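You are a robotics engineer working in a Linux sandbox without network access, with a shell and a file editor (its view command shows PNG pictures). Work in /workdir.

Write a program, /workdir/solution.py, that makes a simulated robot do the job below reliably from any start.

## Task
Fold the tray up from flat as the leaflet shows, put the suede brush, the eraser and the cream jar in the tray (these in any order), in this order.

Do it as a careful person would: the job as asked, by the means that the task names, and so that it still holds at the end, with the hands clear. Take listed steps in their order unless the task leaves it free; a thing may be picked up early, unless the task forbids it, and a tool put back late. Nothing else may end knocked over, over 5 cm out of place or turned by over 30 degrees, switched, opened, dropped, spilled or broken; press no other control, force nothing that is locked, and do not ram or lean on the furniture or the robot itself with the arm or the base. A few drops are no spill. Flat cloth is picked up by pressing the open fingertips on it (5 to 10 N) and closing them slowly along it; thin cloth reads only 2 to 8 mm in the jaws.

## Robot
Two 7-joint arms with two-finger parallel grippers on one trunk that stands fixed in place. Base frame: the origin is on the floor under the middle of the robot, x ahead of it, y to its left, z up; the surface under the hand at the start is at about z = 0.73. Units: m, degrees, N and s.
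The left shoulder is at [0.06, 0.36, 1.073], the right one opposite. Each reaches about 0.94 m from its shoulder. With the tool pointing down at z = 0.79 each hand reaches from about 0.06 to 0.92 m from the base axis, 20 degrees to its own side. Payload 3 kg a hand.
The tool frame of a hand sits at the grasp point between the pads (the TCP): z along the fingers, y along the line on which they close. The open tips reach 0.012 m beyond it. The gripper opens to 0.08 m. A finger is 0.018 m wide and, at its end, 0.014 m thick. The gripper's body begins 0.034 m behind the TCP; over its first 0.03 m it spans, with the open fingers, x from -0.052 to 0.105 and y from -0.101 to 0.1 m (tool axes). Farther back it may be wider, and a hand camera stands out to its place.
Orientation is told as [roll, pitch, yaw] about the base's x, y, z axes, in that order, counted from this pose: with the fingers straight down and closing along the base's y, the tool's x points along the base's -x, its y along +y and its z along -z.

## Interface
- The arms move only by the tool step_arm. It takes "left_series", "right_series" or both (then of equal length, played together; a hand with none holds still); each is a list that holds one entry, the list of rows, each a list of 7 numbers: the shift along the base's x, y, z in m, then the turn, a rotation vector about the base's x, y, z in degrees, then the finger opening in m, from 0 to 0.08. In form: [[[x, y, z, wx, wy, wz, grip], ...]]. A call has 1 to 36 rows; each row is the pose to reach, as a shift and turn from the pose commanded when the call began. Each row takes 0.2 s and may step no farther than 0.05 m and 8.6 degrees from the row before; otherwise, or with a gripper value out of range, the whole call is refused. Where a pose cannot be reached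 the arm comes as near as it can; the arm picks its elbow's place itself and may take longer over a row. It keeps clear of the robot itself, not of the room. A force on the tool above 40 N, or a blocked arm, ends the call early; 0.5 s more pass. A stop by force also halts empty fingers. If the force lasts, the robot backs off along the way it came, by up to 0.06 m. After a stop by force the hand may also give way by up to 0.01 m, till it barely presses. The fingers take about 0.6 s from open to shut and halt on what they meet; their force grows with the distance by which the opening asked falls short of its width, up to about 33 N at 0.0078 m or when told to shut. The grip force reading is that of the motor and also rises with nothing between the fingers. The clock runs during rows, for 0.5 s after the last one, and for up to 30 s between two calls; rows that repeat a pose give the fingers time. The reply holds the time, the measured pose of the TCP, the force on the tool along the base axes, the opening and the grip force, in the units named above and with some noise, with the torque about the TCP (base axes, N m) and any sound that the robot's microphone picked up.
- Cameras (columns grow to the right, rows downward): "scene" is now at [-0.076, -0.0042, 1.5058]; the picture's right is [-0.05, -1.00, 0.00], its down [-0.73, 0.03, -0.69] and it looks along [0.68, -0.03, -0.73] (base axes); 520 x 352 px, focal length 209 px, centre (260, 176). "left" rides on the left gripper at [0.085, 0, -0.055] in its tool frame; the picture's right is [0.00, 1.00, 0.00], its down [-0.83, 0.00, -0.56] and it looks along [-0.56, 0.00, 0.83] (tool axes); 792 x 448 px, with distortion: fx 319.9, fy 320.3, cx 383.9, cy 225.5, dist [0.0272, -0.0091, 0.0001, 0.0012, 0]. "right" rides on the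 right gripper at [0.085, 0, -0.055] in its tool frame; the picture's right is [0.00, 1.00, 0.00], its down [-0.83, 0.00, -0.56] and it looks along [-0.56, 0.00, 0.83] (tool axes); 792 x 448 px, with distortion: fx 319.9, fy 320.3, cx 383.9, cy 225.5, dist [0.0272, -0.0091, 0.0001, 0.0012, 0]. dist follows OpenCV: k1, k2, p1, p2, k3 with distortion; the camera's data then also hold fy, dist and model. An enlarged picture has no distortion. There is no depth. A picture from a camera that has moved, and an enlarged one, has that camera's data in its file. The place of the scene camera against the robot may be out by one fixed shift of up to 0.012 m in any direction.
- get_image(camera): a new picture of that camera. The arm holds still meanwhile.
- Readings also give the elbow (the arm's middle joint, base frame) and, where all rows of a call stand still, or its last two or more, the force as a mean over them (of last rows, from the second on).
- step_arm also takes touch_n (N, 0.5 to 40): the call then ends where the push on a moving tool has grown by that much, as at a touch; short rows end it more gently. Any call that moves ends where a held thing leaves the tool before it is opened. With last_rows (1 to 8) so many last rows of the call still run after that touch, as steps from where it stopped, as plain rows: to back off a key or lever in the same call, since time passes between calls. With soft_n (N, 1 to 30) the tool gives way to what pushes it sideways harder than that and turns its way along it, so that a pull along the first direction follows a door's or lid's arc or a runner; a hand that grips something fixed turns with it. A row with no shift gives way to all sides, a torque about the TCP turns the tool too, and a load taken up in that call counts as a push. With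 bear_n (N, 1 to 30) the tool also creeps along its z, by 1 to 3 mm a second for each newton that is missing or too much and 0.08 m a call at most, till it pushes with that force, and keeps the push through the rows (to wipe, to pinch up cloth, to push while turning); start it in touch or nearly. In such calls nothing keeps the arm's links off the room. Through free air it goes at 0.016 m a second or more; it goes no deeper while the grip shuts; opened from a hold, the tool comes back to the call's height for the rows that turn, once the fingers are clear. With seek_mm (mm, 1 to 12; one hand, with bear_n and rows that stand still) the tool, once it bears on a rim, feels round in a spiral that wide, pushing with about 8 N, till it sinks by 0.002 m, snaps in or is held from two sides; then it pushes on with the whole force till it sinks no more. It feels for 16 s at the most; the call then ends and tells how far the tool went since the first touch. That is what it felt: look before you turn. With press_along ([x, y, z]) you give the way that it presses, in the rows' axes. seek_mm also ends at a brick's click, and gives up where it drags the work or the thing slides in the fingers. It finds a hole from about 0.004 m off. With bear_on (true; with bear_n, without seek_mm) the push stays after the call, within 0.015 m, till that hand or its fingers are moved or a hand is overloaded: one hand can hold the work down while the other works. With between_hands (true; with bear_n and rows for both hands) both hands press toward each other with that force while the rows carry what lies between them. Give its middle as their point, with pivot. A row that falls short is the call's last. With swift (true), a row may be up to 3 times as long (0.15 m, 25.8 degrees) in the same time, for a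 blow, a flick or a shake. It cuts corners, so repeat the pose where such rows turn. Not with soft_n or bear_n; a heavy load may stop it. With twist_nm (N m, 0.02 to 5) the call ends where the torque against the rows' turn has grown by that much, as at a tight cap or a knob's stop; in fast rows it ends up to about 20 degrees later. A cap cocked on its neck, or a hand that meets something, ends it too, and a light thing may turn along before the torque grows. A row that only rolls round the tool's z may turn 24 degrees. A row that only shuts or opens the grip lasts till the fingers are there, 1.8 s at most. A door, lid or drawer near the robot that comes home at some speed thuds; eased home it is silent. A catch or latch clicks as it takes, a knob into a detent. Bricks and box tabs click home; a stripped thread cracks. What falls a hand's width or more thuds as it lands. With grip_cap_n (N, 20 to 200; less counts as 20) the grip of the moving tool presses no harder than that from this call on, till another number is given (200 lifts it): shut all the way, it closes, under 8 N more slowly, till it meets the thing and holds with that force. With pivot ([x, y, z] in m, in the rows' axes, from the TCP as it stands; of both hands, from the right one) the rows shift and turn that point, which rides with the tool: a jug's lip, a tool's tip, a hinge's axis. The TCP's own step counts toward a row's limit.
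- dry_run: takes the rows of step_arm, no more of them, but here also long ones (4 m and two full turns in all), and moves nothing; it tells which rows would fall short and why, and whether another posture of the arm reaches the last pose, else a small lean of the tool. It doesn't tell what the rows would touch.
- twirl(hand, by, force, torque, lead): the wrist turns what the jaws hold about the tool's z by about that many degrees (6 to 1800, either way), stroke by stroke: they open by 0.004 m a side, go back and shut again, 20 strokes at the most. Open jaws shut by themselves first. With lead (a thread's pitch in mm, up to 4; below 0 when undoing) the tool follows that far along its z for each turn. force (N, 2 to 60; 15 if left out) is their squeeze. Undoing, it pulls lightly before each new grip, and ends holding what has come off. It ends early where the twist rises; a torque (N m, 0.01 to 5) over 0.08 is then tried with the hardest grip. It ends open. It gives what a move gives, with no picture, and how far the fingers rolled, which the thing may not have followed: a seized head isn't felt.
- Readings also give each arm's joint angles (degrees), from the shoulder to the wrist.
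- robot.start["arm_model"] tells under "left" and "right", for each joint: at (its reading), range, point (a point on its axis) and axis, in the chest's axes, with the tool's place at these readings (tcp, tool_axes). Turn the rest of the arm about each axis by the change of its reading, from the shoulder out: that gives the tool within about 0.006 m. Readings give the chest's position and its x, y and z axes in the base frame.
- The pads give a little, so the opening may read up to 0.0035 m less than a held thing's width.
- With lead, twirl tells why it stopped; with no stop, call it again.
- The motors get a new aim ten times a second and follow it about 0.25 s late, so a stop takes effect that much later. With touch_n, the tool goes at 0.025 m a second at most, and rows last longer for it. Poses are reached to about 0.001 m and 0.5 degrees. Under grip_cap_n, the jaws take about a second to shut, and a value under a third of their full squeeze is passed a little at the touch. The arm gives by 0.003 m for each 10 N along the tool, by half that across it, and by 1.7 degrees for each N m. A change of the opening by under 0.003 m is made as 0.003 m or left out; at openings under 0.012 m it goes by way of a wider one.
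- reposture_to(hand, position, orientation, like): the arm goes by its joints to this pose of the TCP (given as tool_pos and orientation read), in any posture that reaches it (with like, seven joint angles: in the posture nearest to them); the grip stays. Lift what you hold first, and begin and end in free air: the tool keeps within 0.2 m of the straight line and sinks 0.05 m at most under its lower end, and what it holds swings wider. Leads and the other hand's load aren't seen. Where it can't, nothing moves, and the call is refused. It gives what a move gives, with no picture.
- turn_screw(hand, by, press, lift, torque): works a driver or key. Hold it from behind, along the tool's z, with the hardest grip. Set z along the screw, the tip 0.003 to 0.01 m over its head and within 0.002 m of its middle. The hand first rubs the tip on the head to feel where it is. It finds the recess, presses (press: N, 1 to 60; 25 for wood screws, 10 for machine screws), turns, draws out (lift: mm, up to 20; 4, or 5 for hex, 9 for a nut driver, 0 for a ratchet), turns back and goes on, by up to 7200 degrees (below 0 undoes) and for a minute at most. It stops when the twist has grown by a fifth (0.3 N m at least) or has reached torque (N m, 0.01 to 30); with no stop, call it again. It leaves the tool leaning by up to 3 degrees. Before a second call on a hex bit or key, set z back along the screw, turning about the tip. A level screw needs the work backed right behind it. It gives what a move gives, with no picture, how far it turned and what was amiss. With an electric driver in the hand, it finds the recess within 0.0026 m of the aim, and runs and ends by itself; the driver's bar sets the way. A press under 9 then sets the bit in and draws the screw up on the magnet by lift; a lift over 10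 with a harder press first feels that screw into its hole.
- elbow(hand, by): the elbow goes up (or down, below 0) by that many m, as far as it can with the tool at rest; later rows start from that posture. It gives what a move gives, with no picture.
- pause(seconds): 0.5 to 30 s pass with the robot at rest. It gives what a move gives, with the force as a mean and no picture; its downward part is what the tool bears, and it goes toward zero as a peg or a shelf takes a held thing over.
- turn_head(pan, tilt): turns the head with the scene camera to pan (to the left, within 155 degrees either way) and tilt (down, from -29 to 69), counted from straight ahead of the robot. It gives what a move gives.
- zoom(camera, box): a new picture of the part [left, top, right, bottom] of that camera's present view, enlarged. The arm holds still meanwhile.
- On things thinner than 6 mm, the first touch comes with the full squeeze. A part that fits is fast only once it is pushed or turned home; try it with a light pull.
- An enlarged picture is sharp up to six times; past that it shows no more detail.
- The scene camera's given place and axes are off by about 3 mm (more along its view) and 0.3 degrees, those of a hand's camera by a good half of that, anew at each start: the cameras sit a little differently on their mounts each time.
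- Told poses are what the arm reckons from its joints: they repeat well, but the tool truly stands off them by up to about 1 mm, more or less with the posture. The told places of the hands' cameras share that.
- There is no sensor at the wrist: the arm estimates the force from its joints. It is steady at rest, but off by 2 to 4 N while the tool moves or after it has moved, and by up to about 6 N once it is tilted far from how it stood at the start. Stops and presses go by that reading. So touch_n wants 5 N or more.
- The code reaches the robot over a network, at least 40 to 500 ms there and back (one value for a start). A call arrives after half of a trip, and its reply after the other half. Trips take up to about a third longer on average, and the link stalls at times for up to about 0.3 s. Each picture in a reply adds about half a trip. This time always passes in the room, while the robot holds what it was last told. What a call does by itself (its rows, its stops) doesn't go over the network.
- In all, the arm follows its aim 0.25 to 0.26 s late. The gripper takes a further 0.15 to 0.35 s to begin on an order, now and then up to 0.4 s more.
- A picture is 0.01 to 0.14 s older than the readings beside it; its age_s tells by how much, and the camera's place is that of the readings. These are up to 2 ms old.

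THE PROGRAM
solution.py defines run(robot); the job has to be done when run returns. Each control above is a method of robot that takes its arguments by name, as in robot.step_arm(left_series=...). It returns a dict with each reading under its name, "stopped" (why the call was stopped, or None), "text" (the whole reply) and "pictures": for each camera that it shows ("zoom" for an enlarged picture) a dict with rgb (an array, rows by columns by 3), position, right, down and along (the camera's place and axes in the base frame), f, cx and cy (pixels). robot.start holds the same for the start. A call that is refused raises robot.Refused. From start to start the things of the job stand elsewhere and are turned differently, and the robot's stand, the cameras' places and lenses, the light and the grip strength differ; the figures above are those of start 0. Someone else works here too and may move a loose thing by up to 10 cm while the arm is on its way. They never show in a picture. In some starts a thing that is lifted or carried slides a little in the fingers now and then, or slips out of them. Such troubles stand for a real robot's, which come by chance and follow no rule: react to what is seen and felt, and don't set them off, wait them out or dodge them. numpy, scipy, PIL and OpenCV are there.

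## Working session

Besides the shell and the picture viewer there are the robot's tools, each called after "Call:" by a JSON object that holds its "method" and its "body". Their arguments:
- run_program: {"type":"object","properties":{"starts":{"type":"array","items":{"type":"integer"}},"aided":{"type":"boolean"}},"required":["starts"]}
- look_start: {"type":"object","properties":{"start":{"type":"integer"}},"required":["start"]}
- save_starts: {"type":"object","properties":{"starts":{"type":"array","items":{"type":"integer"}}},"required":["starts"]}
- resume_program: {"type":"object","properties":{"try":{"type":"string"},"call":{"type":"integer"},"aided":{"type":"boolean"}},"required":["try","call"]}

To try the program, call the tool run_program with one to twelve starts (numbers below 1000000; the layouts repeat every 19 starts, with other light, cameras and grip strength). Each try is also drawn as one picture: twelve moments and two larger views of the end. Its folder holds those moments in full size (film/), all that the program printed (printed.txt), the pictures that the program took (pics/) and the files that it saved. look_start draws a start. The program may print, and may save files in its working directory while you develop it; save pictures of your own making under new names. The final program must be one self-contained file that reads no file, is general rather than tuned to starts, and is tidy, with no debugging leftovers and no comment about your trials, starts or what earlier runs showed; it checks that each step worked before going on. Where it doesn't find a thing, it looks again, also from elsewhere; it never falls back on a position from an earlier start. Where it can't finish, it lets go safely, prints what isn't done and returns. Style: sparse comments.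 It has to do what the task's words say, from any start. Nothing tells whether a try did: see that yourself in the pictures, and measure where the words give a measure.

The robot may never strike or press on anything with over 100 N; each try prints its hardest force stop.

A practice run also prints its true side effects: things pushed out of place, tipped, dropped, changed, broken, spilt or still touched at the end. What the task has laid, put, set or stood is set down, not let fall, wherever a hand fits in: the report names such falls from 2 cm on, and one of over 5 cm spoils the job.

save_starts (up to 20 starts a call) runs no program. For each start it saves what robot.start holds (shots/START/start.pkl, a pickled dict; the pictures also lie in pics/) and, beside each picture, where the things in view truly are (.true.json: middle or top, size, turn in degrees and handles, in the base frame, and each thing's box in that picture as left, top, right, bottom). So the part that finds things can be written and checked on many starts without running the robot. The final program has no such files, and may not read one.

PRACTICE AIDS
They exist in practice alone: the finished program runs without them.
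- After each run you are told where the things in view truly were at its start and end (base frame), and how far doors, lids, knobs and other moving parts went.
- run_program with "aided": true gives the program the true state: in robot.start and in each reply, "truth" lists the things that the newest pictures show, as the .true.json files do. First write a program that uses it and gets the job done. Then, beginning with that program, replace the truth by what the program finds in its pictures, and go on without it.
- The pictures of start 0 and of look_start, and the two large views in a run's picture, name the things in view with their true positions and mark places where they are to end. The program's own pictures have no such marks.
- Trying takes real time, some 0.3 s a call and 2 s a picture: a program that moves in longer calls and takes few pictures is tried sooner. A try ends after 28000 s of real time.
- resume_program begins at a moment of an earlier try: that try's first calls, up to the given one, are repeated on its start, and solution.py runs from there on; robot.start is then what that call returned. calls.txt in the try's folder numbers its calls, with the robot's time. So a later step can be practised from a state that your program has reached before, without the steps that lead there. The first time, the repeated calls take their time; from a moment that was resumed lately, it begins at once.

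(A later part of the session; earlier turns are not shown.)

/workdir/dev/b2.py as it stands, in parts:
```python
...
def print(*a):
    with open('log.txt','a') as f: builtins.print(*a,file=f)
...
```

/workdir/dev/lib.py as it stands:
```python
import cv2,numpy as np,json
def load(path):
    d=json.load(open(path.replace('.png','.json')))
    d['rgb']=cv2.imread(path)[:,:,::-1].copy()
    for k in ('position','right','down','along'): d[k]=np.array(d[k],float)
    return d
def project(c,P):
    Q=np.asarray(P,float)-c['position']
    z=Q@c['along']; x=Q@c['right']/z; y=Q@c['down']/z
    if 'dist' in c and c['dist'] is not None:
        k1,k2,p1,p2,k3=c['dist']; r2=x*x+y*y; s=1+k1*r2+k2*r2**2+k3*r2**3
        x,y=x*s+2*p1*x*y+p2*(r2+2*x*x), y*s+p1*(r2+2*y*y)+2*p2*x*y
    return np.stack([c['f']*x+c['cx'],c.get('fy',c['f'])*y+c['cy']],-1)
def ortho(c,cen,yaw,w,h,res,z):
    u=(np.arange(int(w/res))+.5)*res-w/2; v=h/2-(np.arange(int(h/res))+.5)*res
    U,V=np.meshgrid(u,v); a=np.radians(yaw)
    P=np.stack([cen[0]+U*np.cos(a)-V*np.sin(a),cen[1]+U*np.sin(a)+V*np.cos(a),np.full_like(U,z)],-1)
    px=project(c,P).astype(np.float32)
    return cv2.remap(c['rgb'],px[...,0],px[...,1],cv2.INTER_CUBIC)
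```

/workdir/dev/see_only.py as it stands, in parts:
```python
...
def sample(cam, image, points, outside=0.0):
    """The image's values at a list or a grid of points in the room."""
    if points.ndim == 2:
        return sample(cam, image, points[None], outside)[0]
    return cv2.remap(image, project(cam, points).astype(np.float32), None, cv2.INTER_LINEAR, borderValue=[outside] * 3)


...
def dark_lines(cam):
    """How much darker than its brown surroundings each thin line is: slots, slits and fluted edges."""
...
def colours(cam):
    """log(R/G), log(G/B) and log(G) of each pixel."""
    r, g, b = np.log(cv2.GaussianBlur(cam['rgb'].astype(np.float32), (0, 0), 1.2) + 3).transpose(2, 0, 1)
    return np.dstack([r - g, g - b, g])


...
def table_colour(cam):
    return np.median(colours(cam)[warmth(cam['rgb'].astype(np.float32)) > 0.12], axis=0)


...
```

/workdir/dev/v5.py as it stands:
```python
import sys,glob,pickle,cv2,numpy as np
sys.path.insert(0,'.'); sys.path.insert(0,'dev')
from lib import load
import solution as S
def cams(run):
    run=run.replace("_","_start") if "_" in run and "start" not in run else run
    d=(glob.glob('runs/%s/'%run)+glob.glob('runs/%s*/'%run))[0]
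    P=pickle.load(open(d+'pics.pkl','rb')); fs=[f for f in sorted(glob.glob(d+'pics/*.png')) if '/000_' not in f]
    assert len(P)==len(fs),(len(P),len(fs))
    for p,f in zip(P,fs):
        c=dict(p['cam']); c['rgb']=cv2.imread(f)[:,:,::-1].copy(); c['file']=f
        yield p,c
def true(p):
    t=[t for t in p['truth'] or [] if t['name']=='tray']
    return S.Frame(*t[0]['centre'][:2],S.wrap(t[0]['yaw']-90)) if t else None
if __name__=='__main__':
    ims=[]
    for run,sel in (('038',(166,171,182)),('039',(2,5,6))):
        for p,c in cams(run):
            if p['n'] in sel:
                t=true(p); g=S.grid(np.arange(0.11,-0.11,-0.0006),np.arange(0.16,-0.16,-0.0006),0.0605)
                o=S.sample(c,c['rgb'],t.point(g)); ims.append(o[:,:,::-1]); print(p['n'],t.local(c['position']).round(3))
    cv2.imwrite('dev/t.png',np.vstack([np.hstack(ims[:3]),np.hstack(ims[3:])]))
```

View /workdir/dev/t.png

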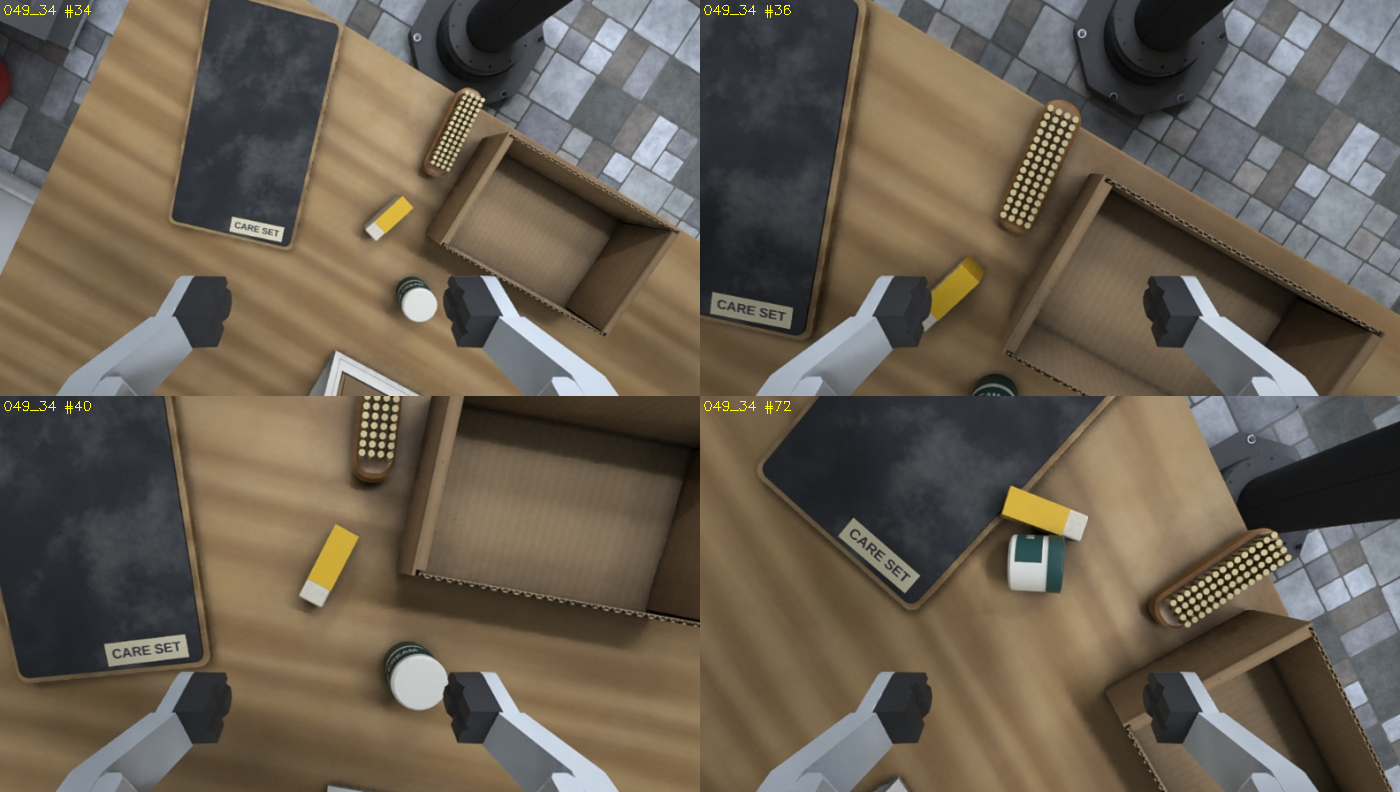

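```bash
cd /workdir; cat > dev/v14.py <<'E'
import sys; sys.path.insert(0,'dev')
from v5 import *
ims=[]
for run,ns in (('049_34',(34,36,72)),('047_22',(292,294,290))):
    L=list(cams(run)); wood=S.table_colour(L[1][1])
    for p,c in L:
        if p['n'] in ns:
            col=S.colours(c)-wood
            pale=np.clip((-col[...,1]-0.15)/0.3,0,1)*(col[...,2]>-0.1)
            d=S.dark_lines(c); s=0.003*c['f']/(c['position'][2]-0.76)
            d=cv2.GaussianBlur(d,(0,0),s)
            ims.append(np.uint8(np.dstack([pale*255,(col[...,1]<-0.3)*(col[...,2]>0)*255,np.clip(d*600,0,255)])))
            for t in p['truth']:
                if t['name'] in S.ITEMS:
                    q=np.array([[*t['centre'][:2],t['foot_top_z'][1]]]); print(run,p['n'],t['name'],t['tilt'],S.sample(c,col,q).round(2),S.sample(c,d,q).round(2))
            if p['n']==72: print('label',col[410-230,1000-800].round(2),col[178:182,200:204].mean((0,1)).round(2))
ims=[cv2.resize(i,None,fx=0.6,fy=0.6) for i in ims]
cv2.imwrite('dev/t.png',np.vstack([np.hstack(ims[:3]),np.hstack(ims[3:])]))
E
python3 dev/v14.py
```

```text
049_34 34 suede brush 180 [[-0.11 -0.07  0.33]] [0.75]
049_34 34 eraser 90 [[0.   0.76 0.53]] [0.]
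049_34 34 cream jar 180 [[-0.2  -0.29  0.73]] [0.]
049_34 36 suede brush 180 [[-0.1  -0.05  0.12]] [0.7]
049_34 36 eraser 90 [[0.02 0.98 0.13]] [0.]
049_34 36 cream jar 180 [[0. 0. 0.]] [0.]
049_34 72 suede brush 180 [[-0.11 -0.05  0.11]] [0.69]
049_34 72 eraser 92 [[-0.01  0.63  0.49]] [0.]
049_34 72 cream jar 88 [[-0.21 -0.29  0.67]] [0.]
label [-0.19 -0.26 -0.22] [-0.19 -0.24 -0.21]
047_22 290 suede brush 0 [[ 0.1   0.03 -0.38]] [0.35]
047_22 290 eraser 180 [[-0.22 -0.34  0.29]] [0.]
047_22 290 cream jar 0 [[-0.71 -0.28 -0.38]] [0.]
047_22 292 suede brush 0 [[0. 0. 0.]] [0.]
047_22 292 eraser 180 [[-0.16 -0.25  0.59]] [0.]
047_22 292 cream jar 0 [[0. 0. 0.]] [0.]
047_22 294 suede brush 0 [[-0.2  -0.33 -1.04]] [0.02]
047_22 294 eraser 180 [[-0.16 -0.25  0.54]] [0.]
047_22 294 cream jar 0 [[-0.47 -0.32 -0.15]] [0.]
```

View /workdir/dev/t.png

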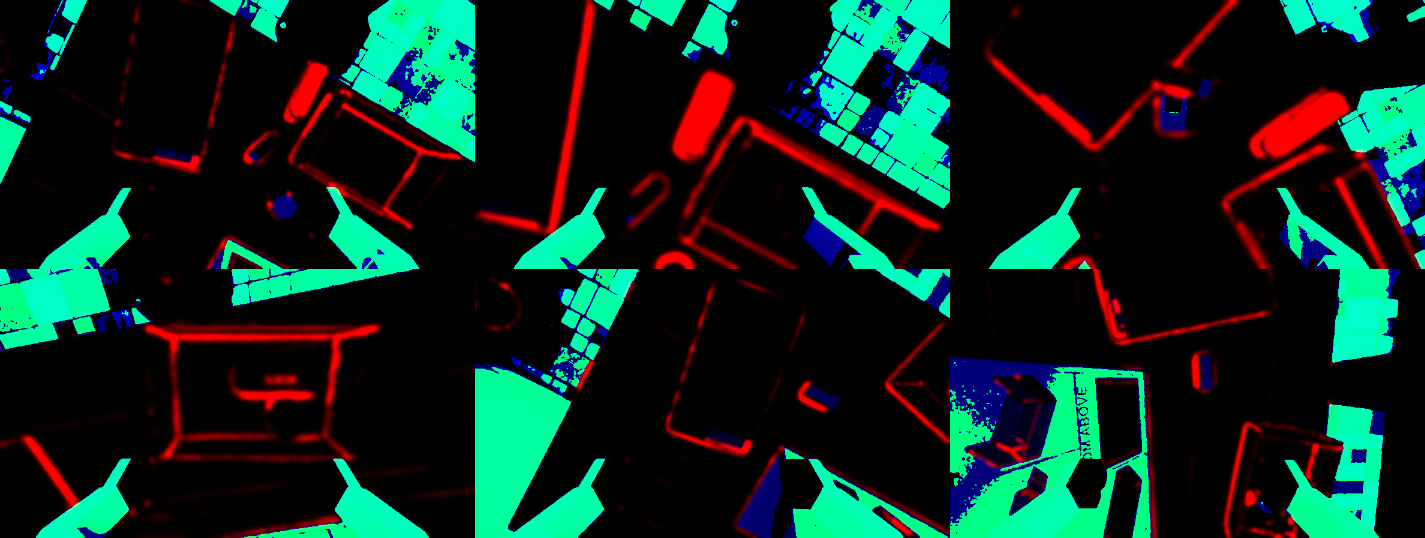

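```bash
cd /workdir && ls && wc -l src/*.py && cat dev/mk.sh && cat src/a_geom.py src/b_see.py
```

```text
dev
pics
runs
shots
solution.py
src
start0
  147 src/a_geom.py
  197 src/b_see.py
  147 src/c_room.py
  130 src/d_arms.py
   94 src/e_poses.py
  481 src/g_job.py
   33 src/h_run.py
 1229 total
#!/bin/sh
# usage: mk.sh ['python settings']  (dev build) | mk.sh final
cd /workdir
if [ "$1" = final ]; then cat src/*.py > solution.py; else cat src/*.py dev/hook.py $2 > solution.py; printf '%s\n' "$1" >> solution.py; fi
python3 -c "import ast;ast.parse(open('solution.py').read())" && python3 -c "import solution"
"""Folds a flat card tray and puts the suede brush, the eraser and the cream jar in it."""
import re
from collections import namedtuple
from contextlib import suppress

import cv2
import numpy as np
from scipy import ndimage
from scipy.optimize import minimize
from scipy.spatial.distance import cdist
from scipy.spatial.transform import Rotation

X, Y, Z = np.eye(3)
DOWN = np.diag([-1.0, 1.0, -1.0])
TABLE = 0.73
HANDS = {1: 'left', -1: 'right'}
SIDE = {'left': 1, 'right': -1}
SHOULDER = {'left': np.array([0.06, 0.36]), 'right': np.array([0.06, -0.36])}
# Joint angles of a parked arm; from these the left elbow comes to lean outward, clear of the right arm.
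POSTURE = {'left': [-43, -10, 25, 140, 10, 50, -20], 'right': [15, -5, 15, 137, 0, 50, 30]}

# Gripper, along the tool's z from the TCP: the finger's end and the ledge at the pad's top.
TIP, LEDGE = 0.012, -0.006
FINGER, PAD, OPEN = 0.0145, 0.018, 0.08
CAMERA = (0.085, 0, -0.055)
# The hand and its wrist as balls: x, y, z in the tool's frame, and radius.
BALLS = np.array([(0, y, -0.07, 0.04) for y in (-0.07, -0.035, 0, 0.035, 0.07)] +
                 [(0, 0, z, 0.06) for z in (-0.14, -0.2, -0.26)] + [(0.085, 0, -0.065, 0.025), (-0.035, 0, -0.06, 0.022)])

# Tray frame: X across the tray and away from the robot, Y along it to the left, Z up from the table.
CARD, FLUTE = 0.003, 0.0077
HALF_W, HALF_L = 0.0715, 0.113
WALL, END, STRIP = 0.058, 0.0585, 0.007
EAR_Y, SLOT_Y, BLANK_L = 0.110, 0.1065, 0.237

INSIDE = np.array([0.070, 0.105])
RIM, BOARD = 0.0605, 0.01

Pose = namedtuple('Pose', 'p R grip')
Sighting = namedtuple('Sighting', 'frame base')

# How far the tray is folded: the angle of each long wall, the ends with their ears tucked in, the closed ends.
Shape = namedtuple('Shape', 'walls tucked closed')

# hold: the fingertips' height over the thing's foot. hue: weights on the channels of colours() under which the thing
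# stands out from the table by more than levels. slot: its usual place and turn in the tray.
Item = namedtuple('Item', 'length width height hold hue levels slot')
ITEMS = {
    'suede brush': Item(0.116, 0.034, 0.030, 0.013, (1, -0.35, 0.03), (0.042, 0.055), (-0.015, 0.03, 90)),
    'eraser': Item(0.064, 0.026, 0.021, 0.010, (-0.3, 1, 0.1), (0.35, 0.5), (0.02, -0.055, 0)),
    'cream jar': Item(0.046, 0.046, 0.041, 0.018, (-1, 0.2, 0), (0.32, 0.45), (0.033, 0.04, 0)),
}


class Trouble(Exception):
    """A step did not go as it should."""


def sind(a):
    return np.sin(np.radians(a))


def cosd(a):
    return np.cos(np.radians(a))


def rot(v):
    return Rotation.from_rotvec(np.asarray(v, float), degrees=True).as_matrix()


def rotvec(R):
    return Rotation.from_matrix(R).as_rotvec(degrees=True)


def wrap(a):
    return (a + 90) % 180 - 90


def steps(a, b, by):
    return np.linspace(a, b, max(1, int(np.ceil(abs(b - a) / by))) + 1)


def tool(cam, pitch=0.0, out=Z, roll=0.0):
    """Fingers down with the camera on side cam; the top leans by pitch toward cam and by roll toward out."""
    upright = np.column_stack([cam, np.cross(-Z, cam), -Z])
    return rot(roll * np.cross(Z, out)) @ rot(pitch * np.cross(Z, cam)) @ upright


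def heading(R):
    """How far the hand is turned about the vertical from having its camera toward the robot."""
    return np.degrees(np.arctan2(-R[1, 0], -R[0, 0]))


def finger(R, out):
    """Sign, along the tool's y, of the finger on side out."""
    return np.sign(out @ R[:, 1])


def touch(p, R, grip, at=(0, 0, TIP)):
    """The pose that brings the tool's point at to p."""
    return Pose(np.asarray(p, float) - R @ np.asarray(at, float), R, grip)


def shift(pose, by):
    return pose._replace(p=pose.p + by)


def level(pose, z):
    return shift(pose, (z - pose.p[2]) * Z)


def eye(p, pitch=-15):
    """The pose that has the hand's camera at p; with a pitch of -34 it looks straight down."""
    return touch(p, tool(-X, pitch), OPEN, CAMERA)


class Frame:
    """A place and a turn on the table."""

    def __init__(self, x, y, yaw=0.0):
        self.origin = np.array([x, y, TABLE])
        self.yaw = yaw
        c, s = cosd(yaw), sind(yaw)
        self.R = np.array([[c, -s, 0], [s, c, 0], [0, 0, 1]])

    def point(self, p):
        return self.origin + np.asarray(p, float) @ self.R.T

    def local(self, p):
        return (p - self.origin) @ self.R

    def place(self, pose):
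        return Pose(self.point(pose.p), self.R @ pose.R, pose.grip)

    def relative(self, pose):
        return Pose(self.local(pose.p), self.R.T @ pose.R, pose.grip)

    def moved(self, dx=0.0, dy=0.0, turn=0.0):
        return Frame(self.origin[0] + dx, self.origin[1] + dy, self.yaw + turn)

    def toward(self, other, part):
        """The frame that lies part of the way to other; part may be given for x, y and yaw each."""
        return self.moved(*np.multiply(part, [*(other.origin - self.origin)[:2], other.yaw - self.yaw]))

    def off(self, other):
        """How far apart two frames are, with a turn counted at the radius of the tray's ends."""
        return np.linalg.norm(other.origin - self.origin) + HALF_L * np.radians(abs(other.yaw - self.yaw))
def project(cam, points):
    q = np.asarray(points, float) - cam['position']
    depth = q @ cam['along']
    x, y = (q @ cam[axis] / np.maximum(depth, 1e-3) for axis in ('right', 'down'))
    r2 = np.minimum(x * x + y * y, 3.0)
    if cam.get('dist') is not None:
        k1, k2, p1, p2, k3 = cam['dist']
        s = 1 + r2 * (k1 + r2 * (k2 + r2 * k3))
        x, y = x * s + 2 * p1 * x * y + p2 * (r2 + 2 * x * x), y * s + p1 * (r2 + 2 * y * y) + 2 * p2 * x * y
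    pixels = np.stack([cam['f'] * x + cam['cx'], cam.get('fy', cam['f']) * y + cam['cy']], -1)
    return np.where((depth > 0.02)[..., None], np.clip(pixels, -99, 9999), -99)


def sample(cam, image, points, outside=0.0):
    """The image's values at a list or a grid of points in the room."""
    if points.ndim == 2:
        return sample(cam, image, points[None], outside)[0]
    return cv2.remap(image, project(cam, points).astype(np.float32), None, cv2.INTER_LINEAR, borderValue=[outside] * 3)


def grid(xs, ys, z):
    return np.stack(np.broadcast_arrays(xs[:, None], ys[None], z), -1)


def warmth(rgb):
    """High for wood and card, low for grey, black and white."""
    return (rgb[..., 0] - rgb[..., 2]) / (rgb.sum(-1) + 12)


def dark_lines(cam):
    """How much darker than its brown surroundings each thin line is: slots, slits and fluted edges."""
    rgb = cv2.GaussianBlur(cam['rgb'].astype(np.float32), (0, 0), 0.7)
    size = int(cam['f'] * 0.005 / max(cam['position'][2] - TABLE, 0.1)) * 2 + 3
    around = cv2.morphologyEx(rgb, cv2.MORPH_CLOSE, cv2.getStructuringElement(cv2.MORPH_ELLIPSE, (size, size)))
    depth = np.log((around.mean(-1) + 4) / (rgb.mean(-1) + 4))
    return np.clip((depth - 0.05) / 0.35, 0, 1) * (warmth(around) > 0.08)


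def colours(cam):
    """log(R/G), log(G/B) and log(G) of each pixel."""
    r, g, b = np.log(cv2.GaussianBlur(cam['rgb'].astype(np.float32), (0, 0), 1.2) + 3).transpose(2, 0, 1)
    return np.dstack([r - g, g - b, g])


def line(a, b):
    return np.linspace(a, b, max(2, int(np.linalg.norm(np.subtract(b, a)) / 0.002) + 1))


def wall_point(sx, angle, r, y=0.0):
    return np.array([sx * (HALF_W + r * cosd(angle)), y, CARD / 2 + r * sind(angle)])


def rim(sx, angle):
    return line(wall_point(sx, angle, WALL, -0.108), wall_point(sx, angle, WALL, 0.108))


def ear_top(sx, sy, wall, angle, start=0.02):
    hinge = wall_point(sx, wall, WALL - 0.002, sy * EAR_Y)
    along = np.array([-sx * sind(angle), sy * cosd(angle), 0])
    return line(hinge + start * along, hinge + 0.044 * along)


def landmarks(shape, rim_weight):
    """Points on the tray and their weights: over 0 where it shows a dark line, under 0 where it is plain."""
    marks = []
    for sx, wall in shape.walls.items():
        if wall > 60:
            marks.append((rim(sx, wall), 0.8 if shape.closed else rim_weight))
        for sy in (1, -1):
            def mark(weight, x0, x1, y0, y1, z=CARD):
                marks.append((line((sx * x0, sy * y0, z), (sx * x1, sy * y1, z)), weight))

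            if sy in shape.closed:
                x, y = INSIDE
                for inward, weight in ((0, 0.6), (0.008, -0.4)):
                    mark(weight, 0.001, x - inward, y - inward, y - inward)
                    mark(weight, x - inward, x - inward, 0.001, y - inward)
                for z in (0.02, 0.04, RIM):
                    mark(2.0, x - 0.001, x, y, y + 0.001, z)
                mark(-0.6, HALF_W, HALF_W, 0.119, 0.14, RIM)
                continue
            for y in (SLOT_Y - 0.001, SLOT_Y + 0.001):
                mark(1.0, 0.0235, 0.0515, y, y)
            for x in (0.0115, 0.054):
                mark(-0.6, x, x + 0.01, SLOT_Y, SLOT_Y)
            mark(-0.6, 0.0235, 0.0515, 0.098, 0.098)
            if wall < 10:
                mark(1.0, 0.0737, 0.0737, 0.11, 0.169)
                mark(-0.6, 0.08, 0.08, 0.13, 0.16)
            if sy in shape.tucked:
                marks.append((ear_top(sx, sy, 90, 90, 0.004), 1.0))
    return np.vstack([points for points, _ in marks]), np.concatenate([[weight] * len(points) for points, weight in marks])


def search(cam, lines, marks, weights, near, radius, turn):
    """The frame within radius and turn of near at which the marks match best."""
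    cell, half = 0.002, 105
    n = int(radius / cell)
    xs, ys = near.origin[:2, None] + np.arange(-n - half, n + half + 1) * cell
    heights = np.round(marks[:, 2], 3)
    layers = [(heights == z, cv2.GaussianBlur(sample(cam, lines, grid(xs, ys, TABLE + z)), (0, 0), 0.8))
              for z in np.unique(heights)]
    best = (-np.inf, near)
    for yaw in steps(-turn, turn, 1.5):
        cells = np.rint(marks @ near.moved(turn=yaw).R.T / cell).astype(int) + half
        score = 0
        for rows, flat in layers:
            kernel = np.zeros((2 * half + 1,) * 2, np.float32)
            np.add.at(kernel, (cells[rows, 0], cells[rows, 1]), weights[rows])
            score = score + cv2.matchTemplate(flat, kernel, cv2.TM_CCORR)
        i, j = np.unravel_index(np.argmax(score), score.shape)
        if score[i, j] > best[0]:
            best = (score[i, j], near.moved((i - n) * cell, (j - n) * cell, yaw))
    return best[1]


def find_tray(cam, near, shape, radius, turn):
    """The tray's frame and the length, in m, of the landmarks that bear it out on its weaker side."""
    lines = dark_lines(cam)
    rough = search(cam, lines, *landmarks(shape, 0.35), near, radius, turn)
    marks, weights = landmarks(shape, 0.03)
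    smooth = cv2.GaussianBlur(lines, (0, 0), 1.2)

    def shifted(v):
        return rough.moved(v[0] / 1000, v[1] / 1000, v[2] / 2)

    fit = minimize(lambda v: -weights @ sample(cam, smooth, shifted(v).point(marks)), np.zeros(3),
                   method='Nelder-Mead', options={'initial_simplex': np.vstack([np.eye(3) * 2, -np.ones(3)])})
    frame = shifted(fit.x)
    support = 0.002 * weights * sample(cam, smooth, frame.point(marks))
    return frame.moved(turn=wrap(frame.yaw) - frame.yaw), min(support[sx * marks[:, 0] > 0].sum() for sx in (1, -1))


def flutes(cam, grey, a, b):
    """How plainly the zigzag of a cut edge shows between a and b, taken three flutes at a time."""
    length = np.linalg.norm(b - a)
    phase = np.arange(36 * int(length / FLUTE / 3)) / 12
    points = a + np.outer(phase * FLUTE / length, b - a)
    across = 0.0007 * np.cross((b - a) / length, Z)
    wave = np.nan_to_num(sample(cam, grey, points + across, np.nan) - sample(cam, grey, points - across, np.nan))
    return np.median(abs((wave * np.exp(2j * np.pi * phase)).reshape(-1, 36).mean(1)))


def best_angle(cam, tray, edge, angles):
    """The angle at which edge(angle) looks most like a cut edge, or None."""
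    grey = np.log(cam['rgb'].astype(np.float32).mean(-1) + 4)
    seen = [flutes(cam, grey, *tray.point(edge(angle))[[0, -1]]) for angle in angles]
    return angles[np.argmax(seen)] if max(seen) > 0.03 else None


def table_colour(cam):
    return np.median(colours(cam)[warmth(cam['rgb'].astype(np.float32)) > 0.12], axis=0)


def disc(size):
    return cv2.getStructuringElement(cv2.MORPH_ELLIPSE, (size, size))


def blobs(cam, mask, z):
    """The frames, lengths and widths of a mask's patches that lie wholly in the picture, taken to be at height z."""
    cell = 0.001
    xs, ys = cam['position'][:2, None] + np.arange(-0.36, 0.36, cell)
    mask = mask.astype(np.float32)
    flat = np.uint8(sample(cam, mask, grid(xs, ys, TABLE + z)) > 0.5)
    for operation, size in ((cv2.MORPH_OPEN, 3), (cv2.MORPH_CLOSE, 7), (cv2.MORPH_OPEN, 9)):
        flat = cv2.morphologyEx(flat, operation, disc(size))
    for blob in cv2.findContours(flat, cv2.RETR_EXTERNAL, cv2.CHAIN_APPROX_SIMPLE)[0]:
        (j, i), (width, length), angle = cv2.minAreaRect(blob)
        frame = Frame(xs[0] + cell * i, ys[0] + cell * j, wrap(90 * (width > length) - angle))
        around = np.column_stack([xs[blob[:, 0, 1]], ys[blob[:, 0, 0]], np.full(len(blob), TABLE + z)])
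        pixels = project(cam, around)
        if np.all((pixels > 4) & (pixels < np.array(mask.shape[::-1]) - 5)):
            yield frame, cell * max(length, width), cell * min(length, width)


def find_item(cam, colour, name, allowed):
    """Where a thing lies, with its length along the frame's X, or None. colour is taken less that of the table."""
    item = ITEMS[name]
    z = BOARD + 0.7 * item.height
    likeness = cv2.GaussianBlur(colour @ np.float32(item.hue), (0, 0), 1.2)
    likeness[(colour[..., 2] < -1.5) | (likeness > 4 * max(item.levels))] = 0
    finds = [(abs(length - item.length) + abs(width - item.width), frame)
             for least in item.levels for frame, length, width in blobs(cam, likeness > least, z)
             if 0.6 < length / item.length < 1.6 and 0.4 < width / item.width < 1.9 and allowed(frame.origin)]
    if not finds:
        return None
    frame = min(finds, key=lambda find: find[0])[1]
    if name == 'eraser':
        # Only its sleeve is yellow.
        ends = sample(cam, colour, frame.point([(-0.031, 0, z), (0.031, 0, z)]))
        whiteness = ends[:, 2] - ends[:, 1]
        frame = Frame(*frame.point((0.008 * np.sign(whiteness[1] - whiteness[0]), 0, 0))[:2], frame.yaw)
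    beside = grid(steps(-0.4, 0.4, 0.1) * item.length, np.array([-1, 1]) * (item.width / 2 + 0.014), BOARD)
    on_board = np.mean(sample(cam, colour, frame.point(beside))[..., 1] < -0.18) > 0.45
    return Sighting(frame, BOARD * on_board)
```

```bash
cd /workdir && cat src/c_room.py src/d_arms.py
```

```text
def hand_points(pose):
    """Points on the outside of a hand and its wrist."""
    points = [(x, side * (pose.grip / 2 + thick), z) for x in (-PAD / 2, 0, PAD / 2) for side in (-1, 1)
              for thick, z in ((0, TIP), (FINGER, TIP), (0.021, -0.015), (0.027, -0.024))]
    points += [(x, y, z) for x in (-0.03, 0.03) for y in (-0.1, -0.05, 0, 0.05, 0.1) for z in (-0.034, -0.11)]
    points += [(0.105, 0, -0.047), (0.105, 0, -0.09), (-0.052, 0, -0.044)]
    points += [(x, y, z) for x in (-0.05, 0.05) for y in (-0.05, 0.05) for z in (-0.2, -0.3)]
    return pose.p + np.array(points) @ pose.R.T


def wrist(pose):
    return pose.p - 0.21 * pose.R[:, 2]


def stretch(hand, pose):
    """How far the wrist lies outside the ring in which the arm works easily.

    Fingers that point away from the shoulder need more distance, or the wrist straightens and flips over.
    """
    out = wrist(pose)[:2] - SHOULDER[hand]
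    r = np.linalg.norm(out)
    return max(0.0, r - 0.74, 0.34 - r, 0.22 + 0.6 * pose.R[:2, 2] @ out / r - r)


def apart(one, other):
    """The gap between two hands."""
    a, b = (pose.p + BALLS[:, :3] @ pose.R.T for pose in (one, other))
    return (cdist(a, b) - BALLS[:, 3] - BALLS[:, 3, None]).min()


def outline(half_w, y0, y1):
    return grid(steps(-half_w, half_w, 0.02), steps(y0, y1, 0.02), 0.0).reshape(-1, 3)


def footprint(name, frame):
    """Points round the foot of a thing."""
    item = ITEMS[name]
    if name == 'cream jar':
        return frame.point([(item.width / 2 * cosd(a), item.width / 2 * sind(a), CARD) for a in steps(0, 360, 20)])
    return frame.point(outline(item.length / 2, -item.width / 2, item.width / 2))


def gap(points, frame, half, top):
    """How far points stay from a box that stands on the table."""
    p = frame.local(points)
    return np.maximum(np.max(abs(p[:, :2]) - half, axis=1), p[:, 2] - top).min()


def gap_to_items(points, seen):
    return min([gap(points, frame, np.array(ITEMS[name][:2]) / 2, base + ITEMS[name].height)
                for name, (frame, base) in seen.items()], default=1.0)


def awkward(hand, pose):
    """A cost for a pose near the end of the arm's reach or of its wrist's turn."""
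    x, y = wrist(pose)[:2] - SHOULDER[hand]
    twist = abs(heading(pose.R) - np.degrees(np.arctan2(y, x)))
    return 10 * max(0.0, stretch(hand, pose) - 0.02) ** 2 + 0.002 * max(0.0, twist - 135) + 2e-6 * twist


def large(mask, cells):
    labels, _ = ndimage.label(mask)
    return (mask > 0) & (np.bincount(labels.ravel())[labels] > cells)


class Room:
    """The table's near edge and how high things stand on the table."""
    CELL = 0.004
    XS, YS = np.arange(0.2, 1.1, CELL), np.arange(-0.7, 0.9, CELL)

    def __init__(self, pictures):
        cells = grid(self.XS, self.YS, TABLE)
        views = [sample(cam, cv2.GaussianBlur(cam['rgb'].astype(np.float32), (0, 0), 1), cells) for cam in pictures]
        wood, bright = np.zeros(cells.shape[:2], bool), np.zeros(cells.shape[:2], np.uint8)
        for rgb in views:
            warm = warmth(rgb)
            if np.mean(warm > 0.12) < 0.02:
                continue
            brown = cv2.morphologyEx(np.uint8(warm > 0.55 * np.median(warm[warm > 0.12])), cv2.MORPH_OPEN, disc(5))
            wood |= large(brown, 0.02 / self.CELL ** 2)
            bright |= rgb[..., 2] > 1.4 * np.median(rgb[..., 2][warm > 0.12])
        self.edge = self.near_edge(wood)
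        blocked = ~wood & (self.edge.local(cells)[..., 0] > 0.02)
        blocked = cv2.morphologyEx(np.uint8(blocked), cv2.MORPH_OPEN, disc(3))
        paper = cv2.morphologyEx(cv2.morphologyEx(bright, cv2.MORPH_CLOSE, disc(5)) & blocked, cv2.MORPH_OPEN, disc(9))
        paper = ndimage.binary_dilation(large(paper, 0.006 / self.CELL ** 2), iterations=20, mask=blocked)
        behind = np.cumsum(np.maximum.accumulate(paper, 0), 0) * self.CELL
        # The leaflet leans back; anything else is taken to be as high as the things on the board.
        self.leaflet = np.minimum(2 * behind, 0.3) * blocked
        self.height = np.maximum(self.leaflet, 0.055 * blocked)

    def near_edge(self, wood):
        deep = ndimage.binary_opening(wood, np.ones((12, 1)))
        columns = deep.any(0)
        if columns.sum() * self.CELL < 0.5:
            raise Trouble('the table is not in view')
        x, y = self.XS[deep.argmax(0)][columns] - self.CELL / 2, self.YS[columns]
        lines = [(x0, slope) for slope in steps(-0.3, 0.3, 0.01) for x0 in np.unique(np.round(x - slope * y, 3))]
        x0, slope = max(lines, key=lambda v: np.sum(abs(x - v[0] - v[1] * y) < self.CELL))
        on = abs(x - x0 - slope * y) < 1.5 * self.CELL
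        if on.sum() * self.CELL < 0.35:
            raise Trouble("the table's edge is not in view")
        slope, x0 = np.polyfit(y[on], x[on], 1)
        return Frame(x0, 0.0, -np.degrees(np.arctan(slope)))

    def crowding(self, height, margin=0.03):
        """A function that tells how deep points lie in things, or how near they come to them."""
        size = 2 * int(margin / 2 / self.CELL) + 1
        soft = cv2.blur(cv2.dilate(height.astype(np.float32), disc(size)), (size, size))
        hard = cv2.dilate(height.astype(np.float32), disc(3))

        def depth(points):
            i = np.clip((points[:, 0] - self.XS[0]) / self.CELL, 0, len(self.XS) - 1).astype(int)
            j = np.clip((points[:, 1] - self.YS[0]) / self.CELL, 0, len(self.YS) - 1).astype(int)
            z = np.maximum(points[:, 2] - TABLE, 0)
            return max(0.0, (soft[i, j] - z).max()) / 4 + max(0.0, (hard[i, j] - z).max())
        return depth

    def spot(self, now, depths, yaws, shape, poses):
        """The best place for the tray to work on it with the given poses of each hand."""
        depth = self.crowding(self.height)
        points = np.vstack([shape] + [hand_points(pose) for hand in poses for pose in poses[hand]])

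        def cost(frame):
            far = sum(max(stretch(hand, frame.place(pose)) for pose in poses[hand]) ** 2 for hand in poses)
            return depth(frame.point(points)) + 10 * far + 0.01 * now.off(frame)

        frames = [Frame(*self.edge.point((x, y, 0))[:2], self.edge.yaw + yaw)
                  for x in depths for y in steps(-0.2, 0.5, 0.02) for yaw in yaws]
        return min(frames, key=cost)

    def way(self, now, goal, shape):
        """Frames on a free way to goal. Card under two fingers turns only while it slides, so a turn wants a long way."""
        depth = self.crowding(self.height, 0.02)
        turn = goal.yaw - now.yaw
        ways = []
        for x, y in ((0.5, 0.5), (1, 0), (1, 1), (0, 1)):
            for aside in steps(-0.12, 0.12, 0.02):
                via = now.toward(goal, (x, y, 0)).moved(dy=aside)
                first, second = (np.linalg.norm(via.origin - end.origin) for end in (now, goal))
                via = via.moved(turn=turn * first / (first + second + 1e-6))
                frames = [a.toward(b, t) for a, b in ((now, via), (via, goal)) for t in steps(0.1, 1, 0.1)]
                cost = np.mean([depth(frame.point(shape)) for frame in frames])
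                ways.append((cost + 0.02 * abs(first + second - 0.009 * abs(turn)), [via, goal]))
        return min(ways, key=lambda way: way[0])[1]


def fill(start, way, step, turn):
    """The poses of way with so many between them that no row is longer than step and turn."""
    rows = []
    for pose in way:
        spin = rotvec(pose.R @ start.R.T)
        count = int(np.ceil(max(np.linalg.norm(pose.p - start.p) / step, np.linalg.norm(spin) / turn, 0.5) - 1e-6))
        for t in np.arange(1, count + 1) / count:
            rows.append(Pose(start.p + t * (pose.p - start.p), rot(t * spin) @ start.R,
                             start.grip + t * (pose.grip - start.grip)))
        start = pose
    return rows


def closest(left, right):
    """The least gap between the hands as they go through these rows together."""
    count = max(len(left), len(right))
    return min(apart(a, b) for a, b in zip(left + left[-1:] * count, right + right[-1:] * count))


def rows_done(text, count):
    """How many rows had run before the one that a reply complains of."""
    return int((re.findall(r'row (\d+)', text) or [count])[0]) - 1


class Arms:
    """Moves the hands through poses in the base frame and keeps what the robot last told."""

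    def __init__(self, robot):
        self.robot = robot
        self.reading = robot.start if 'left_tool_pos' in robot.start else robot.pause(seconds=0.5)
        self.aim = {hand: self.pose(hand) for hand in SHOULDER}
        self.camera_shift = {hand: np.zeros(3) for hand in SHOULDER}
        self.clicks = 0

    def pose(self, hand):
        R = Rotation.from_euler('xyz', self.reading[hand + '_orientation'], degrees=True).as_matrix() @ DOWN
        return Pose(np.array(self.reading[hand + '_tool_pos']), R, self.reading[hand + '_gripper_width'])

    def push(self, hand):
        return self.reading[hand + '_wrist_force'][2]

    def picture(self, hand):
        cam = dict(self.robot.get_image(camera=hand)['pictures'][hand])
        cam['position'] = cam['position'] + self.pose(hand).R @ self.camera_shift[hand]
        return cam

    def note(self, reply):
        self.reading = reply
        self.clicks += sum(sounds.count('click') for sounds in re.findall('heard:.*', reply['text']))

    def wait(self, seconds):
        self.note(self.robot.pause(seconds=seconds))

    def sync(self, hand):
        self.aim[hand] = self.pose(hand)._replace(grip=self.aim[hand].grip)

    def row(self, hand, pose):
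        aim = self.aim[hand]
        return [float(v) for v in (*(pose.p - aim.p), *rotvec(pose.R @ aim.R.T), np.clip(pose.grip, 0, OPEN))]

    def move(self, ways, step=0.04, turn=8.0, holding=False, leeway=0.012, **options):
        swings = 3
        while any(ways.values()):
            rows = {hand: fill(self.aim[hand], way, step, turn) for hand, way in ways.items() if way}
            count = min(36, max(map(len, rows.values())))
            sent = {hand: (way + way[-1:] * count)[:count] for hand, way in rows.items()}
            series = {hand + '_series': [[self.row(hand, pose) for pose in way]] for hand, way in sent.items()}
            self.note(self.robot.step_arm(**series, **options))
            stopped, short = self.reading['stopped'], ''.join(re.findall('out of reach.*', self.reading['text']))
            for hand, way in sent.items():
                self.aim[hand] = way[-1]
                if stopped or short or 'bear_n' in options:
                    self.sync(hand)
            if stopped:
                if holding or 'held thing left' not in stopped:
                    raise Trouble(stopped)
                count = max(1, rows_done(stopped, count))
            elif 'other arm' in short and swings:
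                # A lower elbow leans farther out and turns the left wrist away from the right one.
                swings, count = swings - 1, rows_done(short, count)
                self.note(self.robot.elbow(hand='left', by=-0.015))
            elif short and any(np.linalg.norm(way[-1].p - self.aim[hand].p) > leeway for hand, way in sent.items()):
                raise Trouble('a pose is out of reach')
            ways = {hand: way[count:] for hand, way in rows.items()}

    def pass_by(self, ways, **options):
        """Moves both hands together, or one after the other where that keeps them farther apart."""
        left, right = ([self.aim[hand]] + fill(self.aim[hand], ways[hand], 0.04, 8) for hand in ('left', 'right'))
        plans = [(closest(left, right), ['left right']),
                 (closest(left, right[:1] * len(left) + right), ['left', 'right']),
                 (closest(left[:1] * len(right) + left, right), ['right', 'left'])]
        for hands in max(plans, key=lambda plan: min(round(plan[0], 3), 0.03))[1]:
            self.move({hand: ways[hand] for hand in hands.split()}, **options)

    def reposture(self, hand, pose):
        """Undoes what the first and third joint have turned against each other, and a flip of the wrist."""
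        q, like = self.reading[hand + '_joint angles'], POSTURE[hand]
        if abs(q[0] - q[2] - like[0] + like[2]) > 18 or abs(q[4]) > 60:
            angles = Rotation.from_matrix(pose.R @ DOWN).as_euler('xyz', degrees=True)
            with suppress(self.robot.Refused):
                self.note(self.robot.reposture_to(hand=hand, position=pose.p.tolist(), orientation=angles.tolist(), like=like))
                self.sync(hand)

    def lower(self, hand, pose, **options):
        """Goes to pose or to the first touch; returns how far above pose the hand has stopped."""
        try:
            self.move({hand: [pose]}, step=0.004, touch_n=8, **options)
        except Trouble as trouble:
            if 'as was asked' not in str(trouble):
                raise
        return self.pose(hand).p[2] - pose.p[2]

    def grip(self, hand, opening, **options):
        self.move({hand: [self.aim[hand]._replace(grip=opening)] * 2}, **options)

    def press(self, hand, force, **options):
        for tries_left in (2, 1, 0):
            try:
                return self.move({hand: [self.aim[hand]] * 5}, bear_n=force, press_along=[0, 0, -1], **options)
            except Trouble:
                if not tries_left:
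                    raise

    def rise(self, hand, z):
        """Straight up out of any contact; a press has left the commanded pose below the measured one."""
        top = level(self.aim[hand], max(TABLE + z, self.aim[hand].p[2] + 0.03))
        self.move({hand: [shift(self.aim[hand], 0.012 * Z), top, top]})
        self.sync(hand)
```

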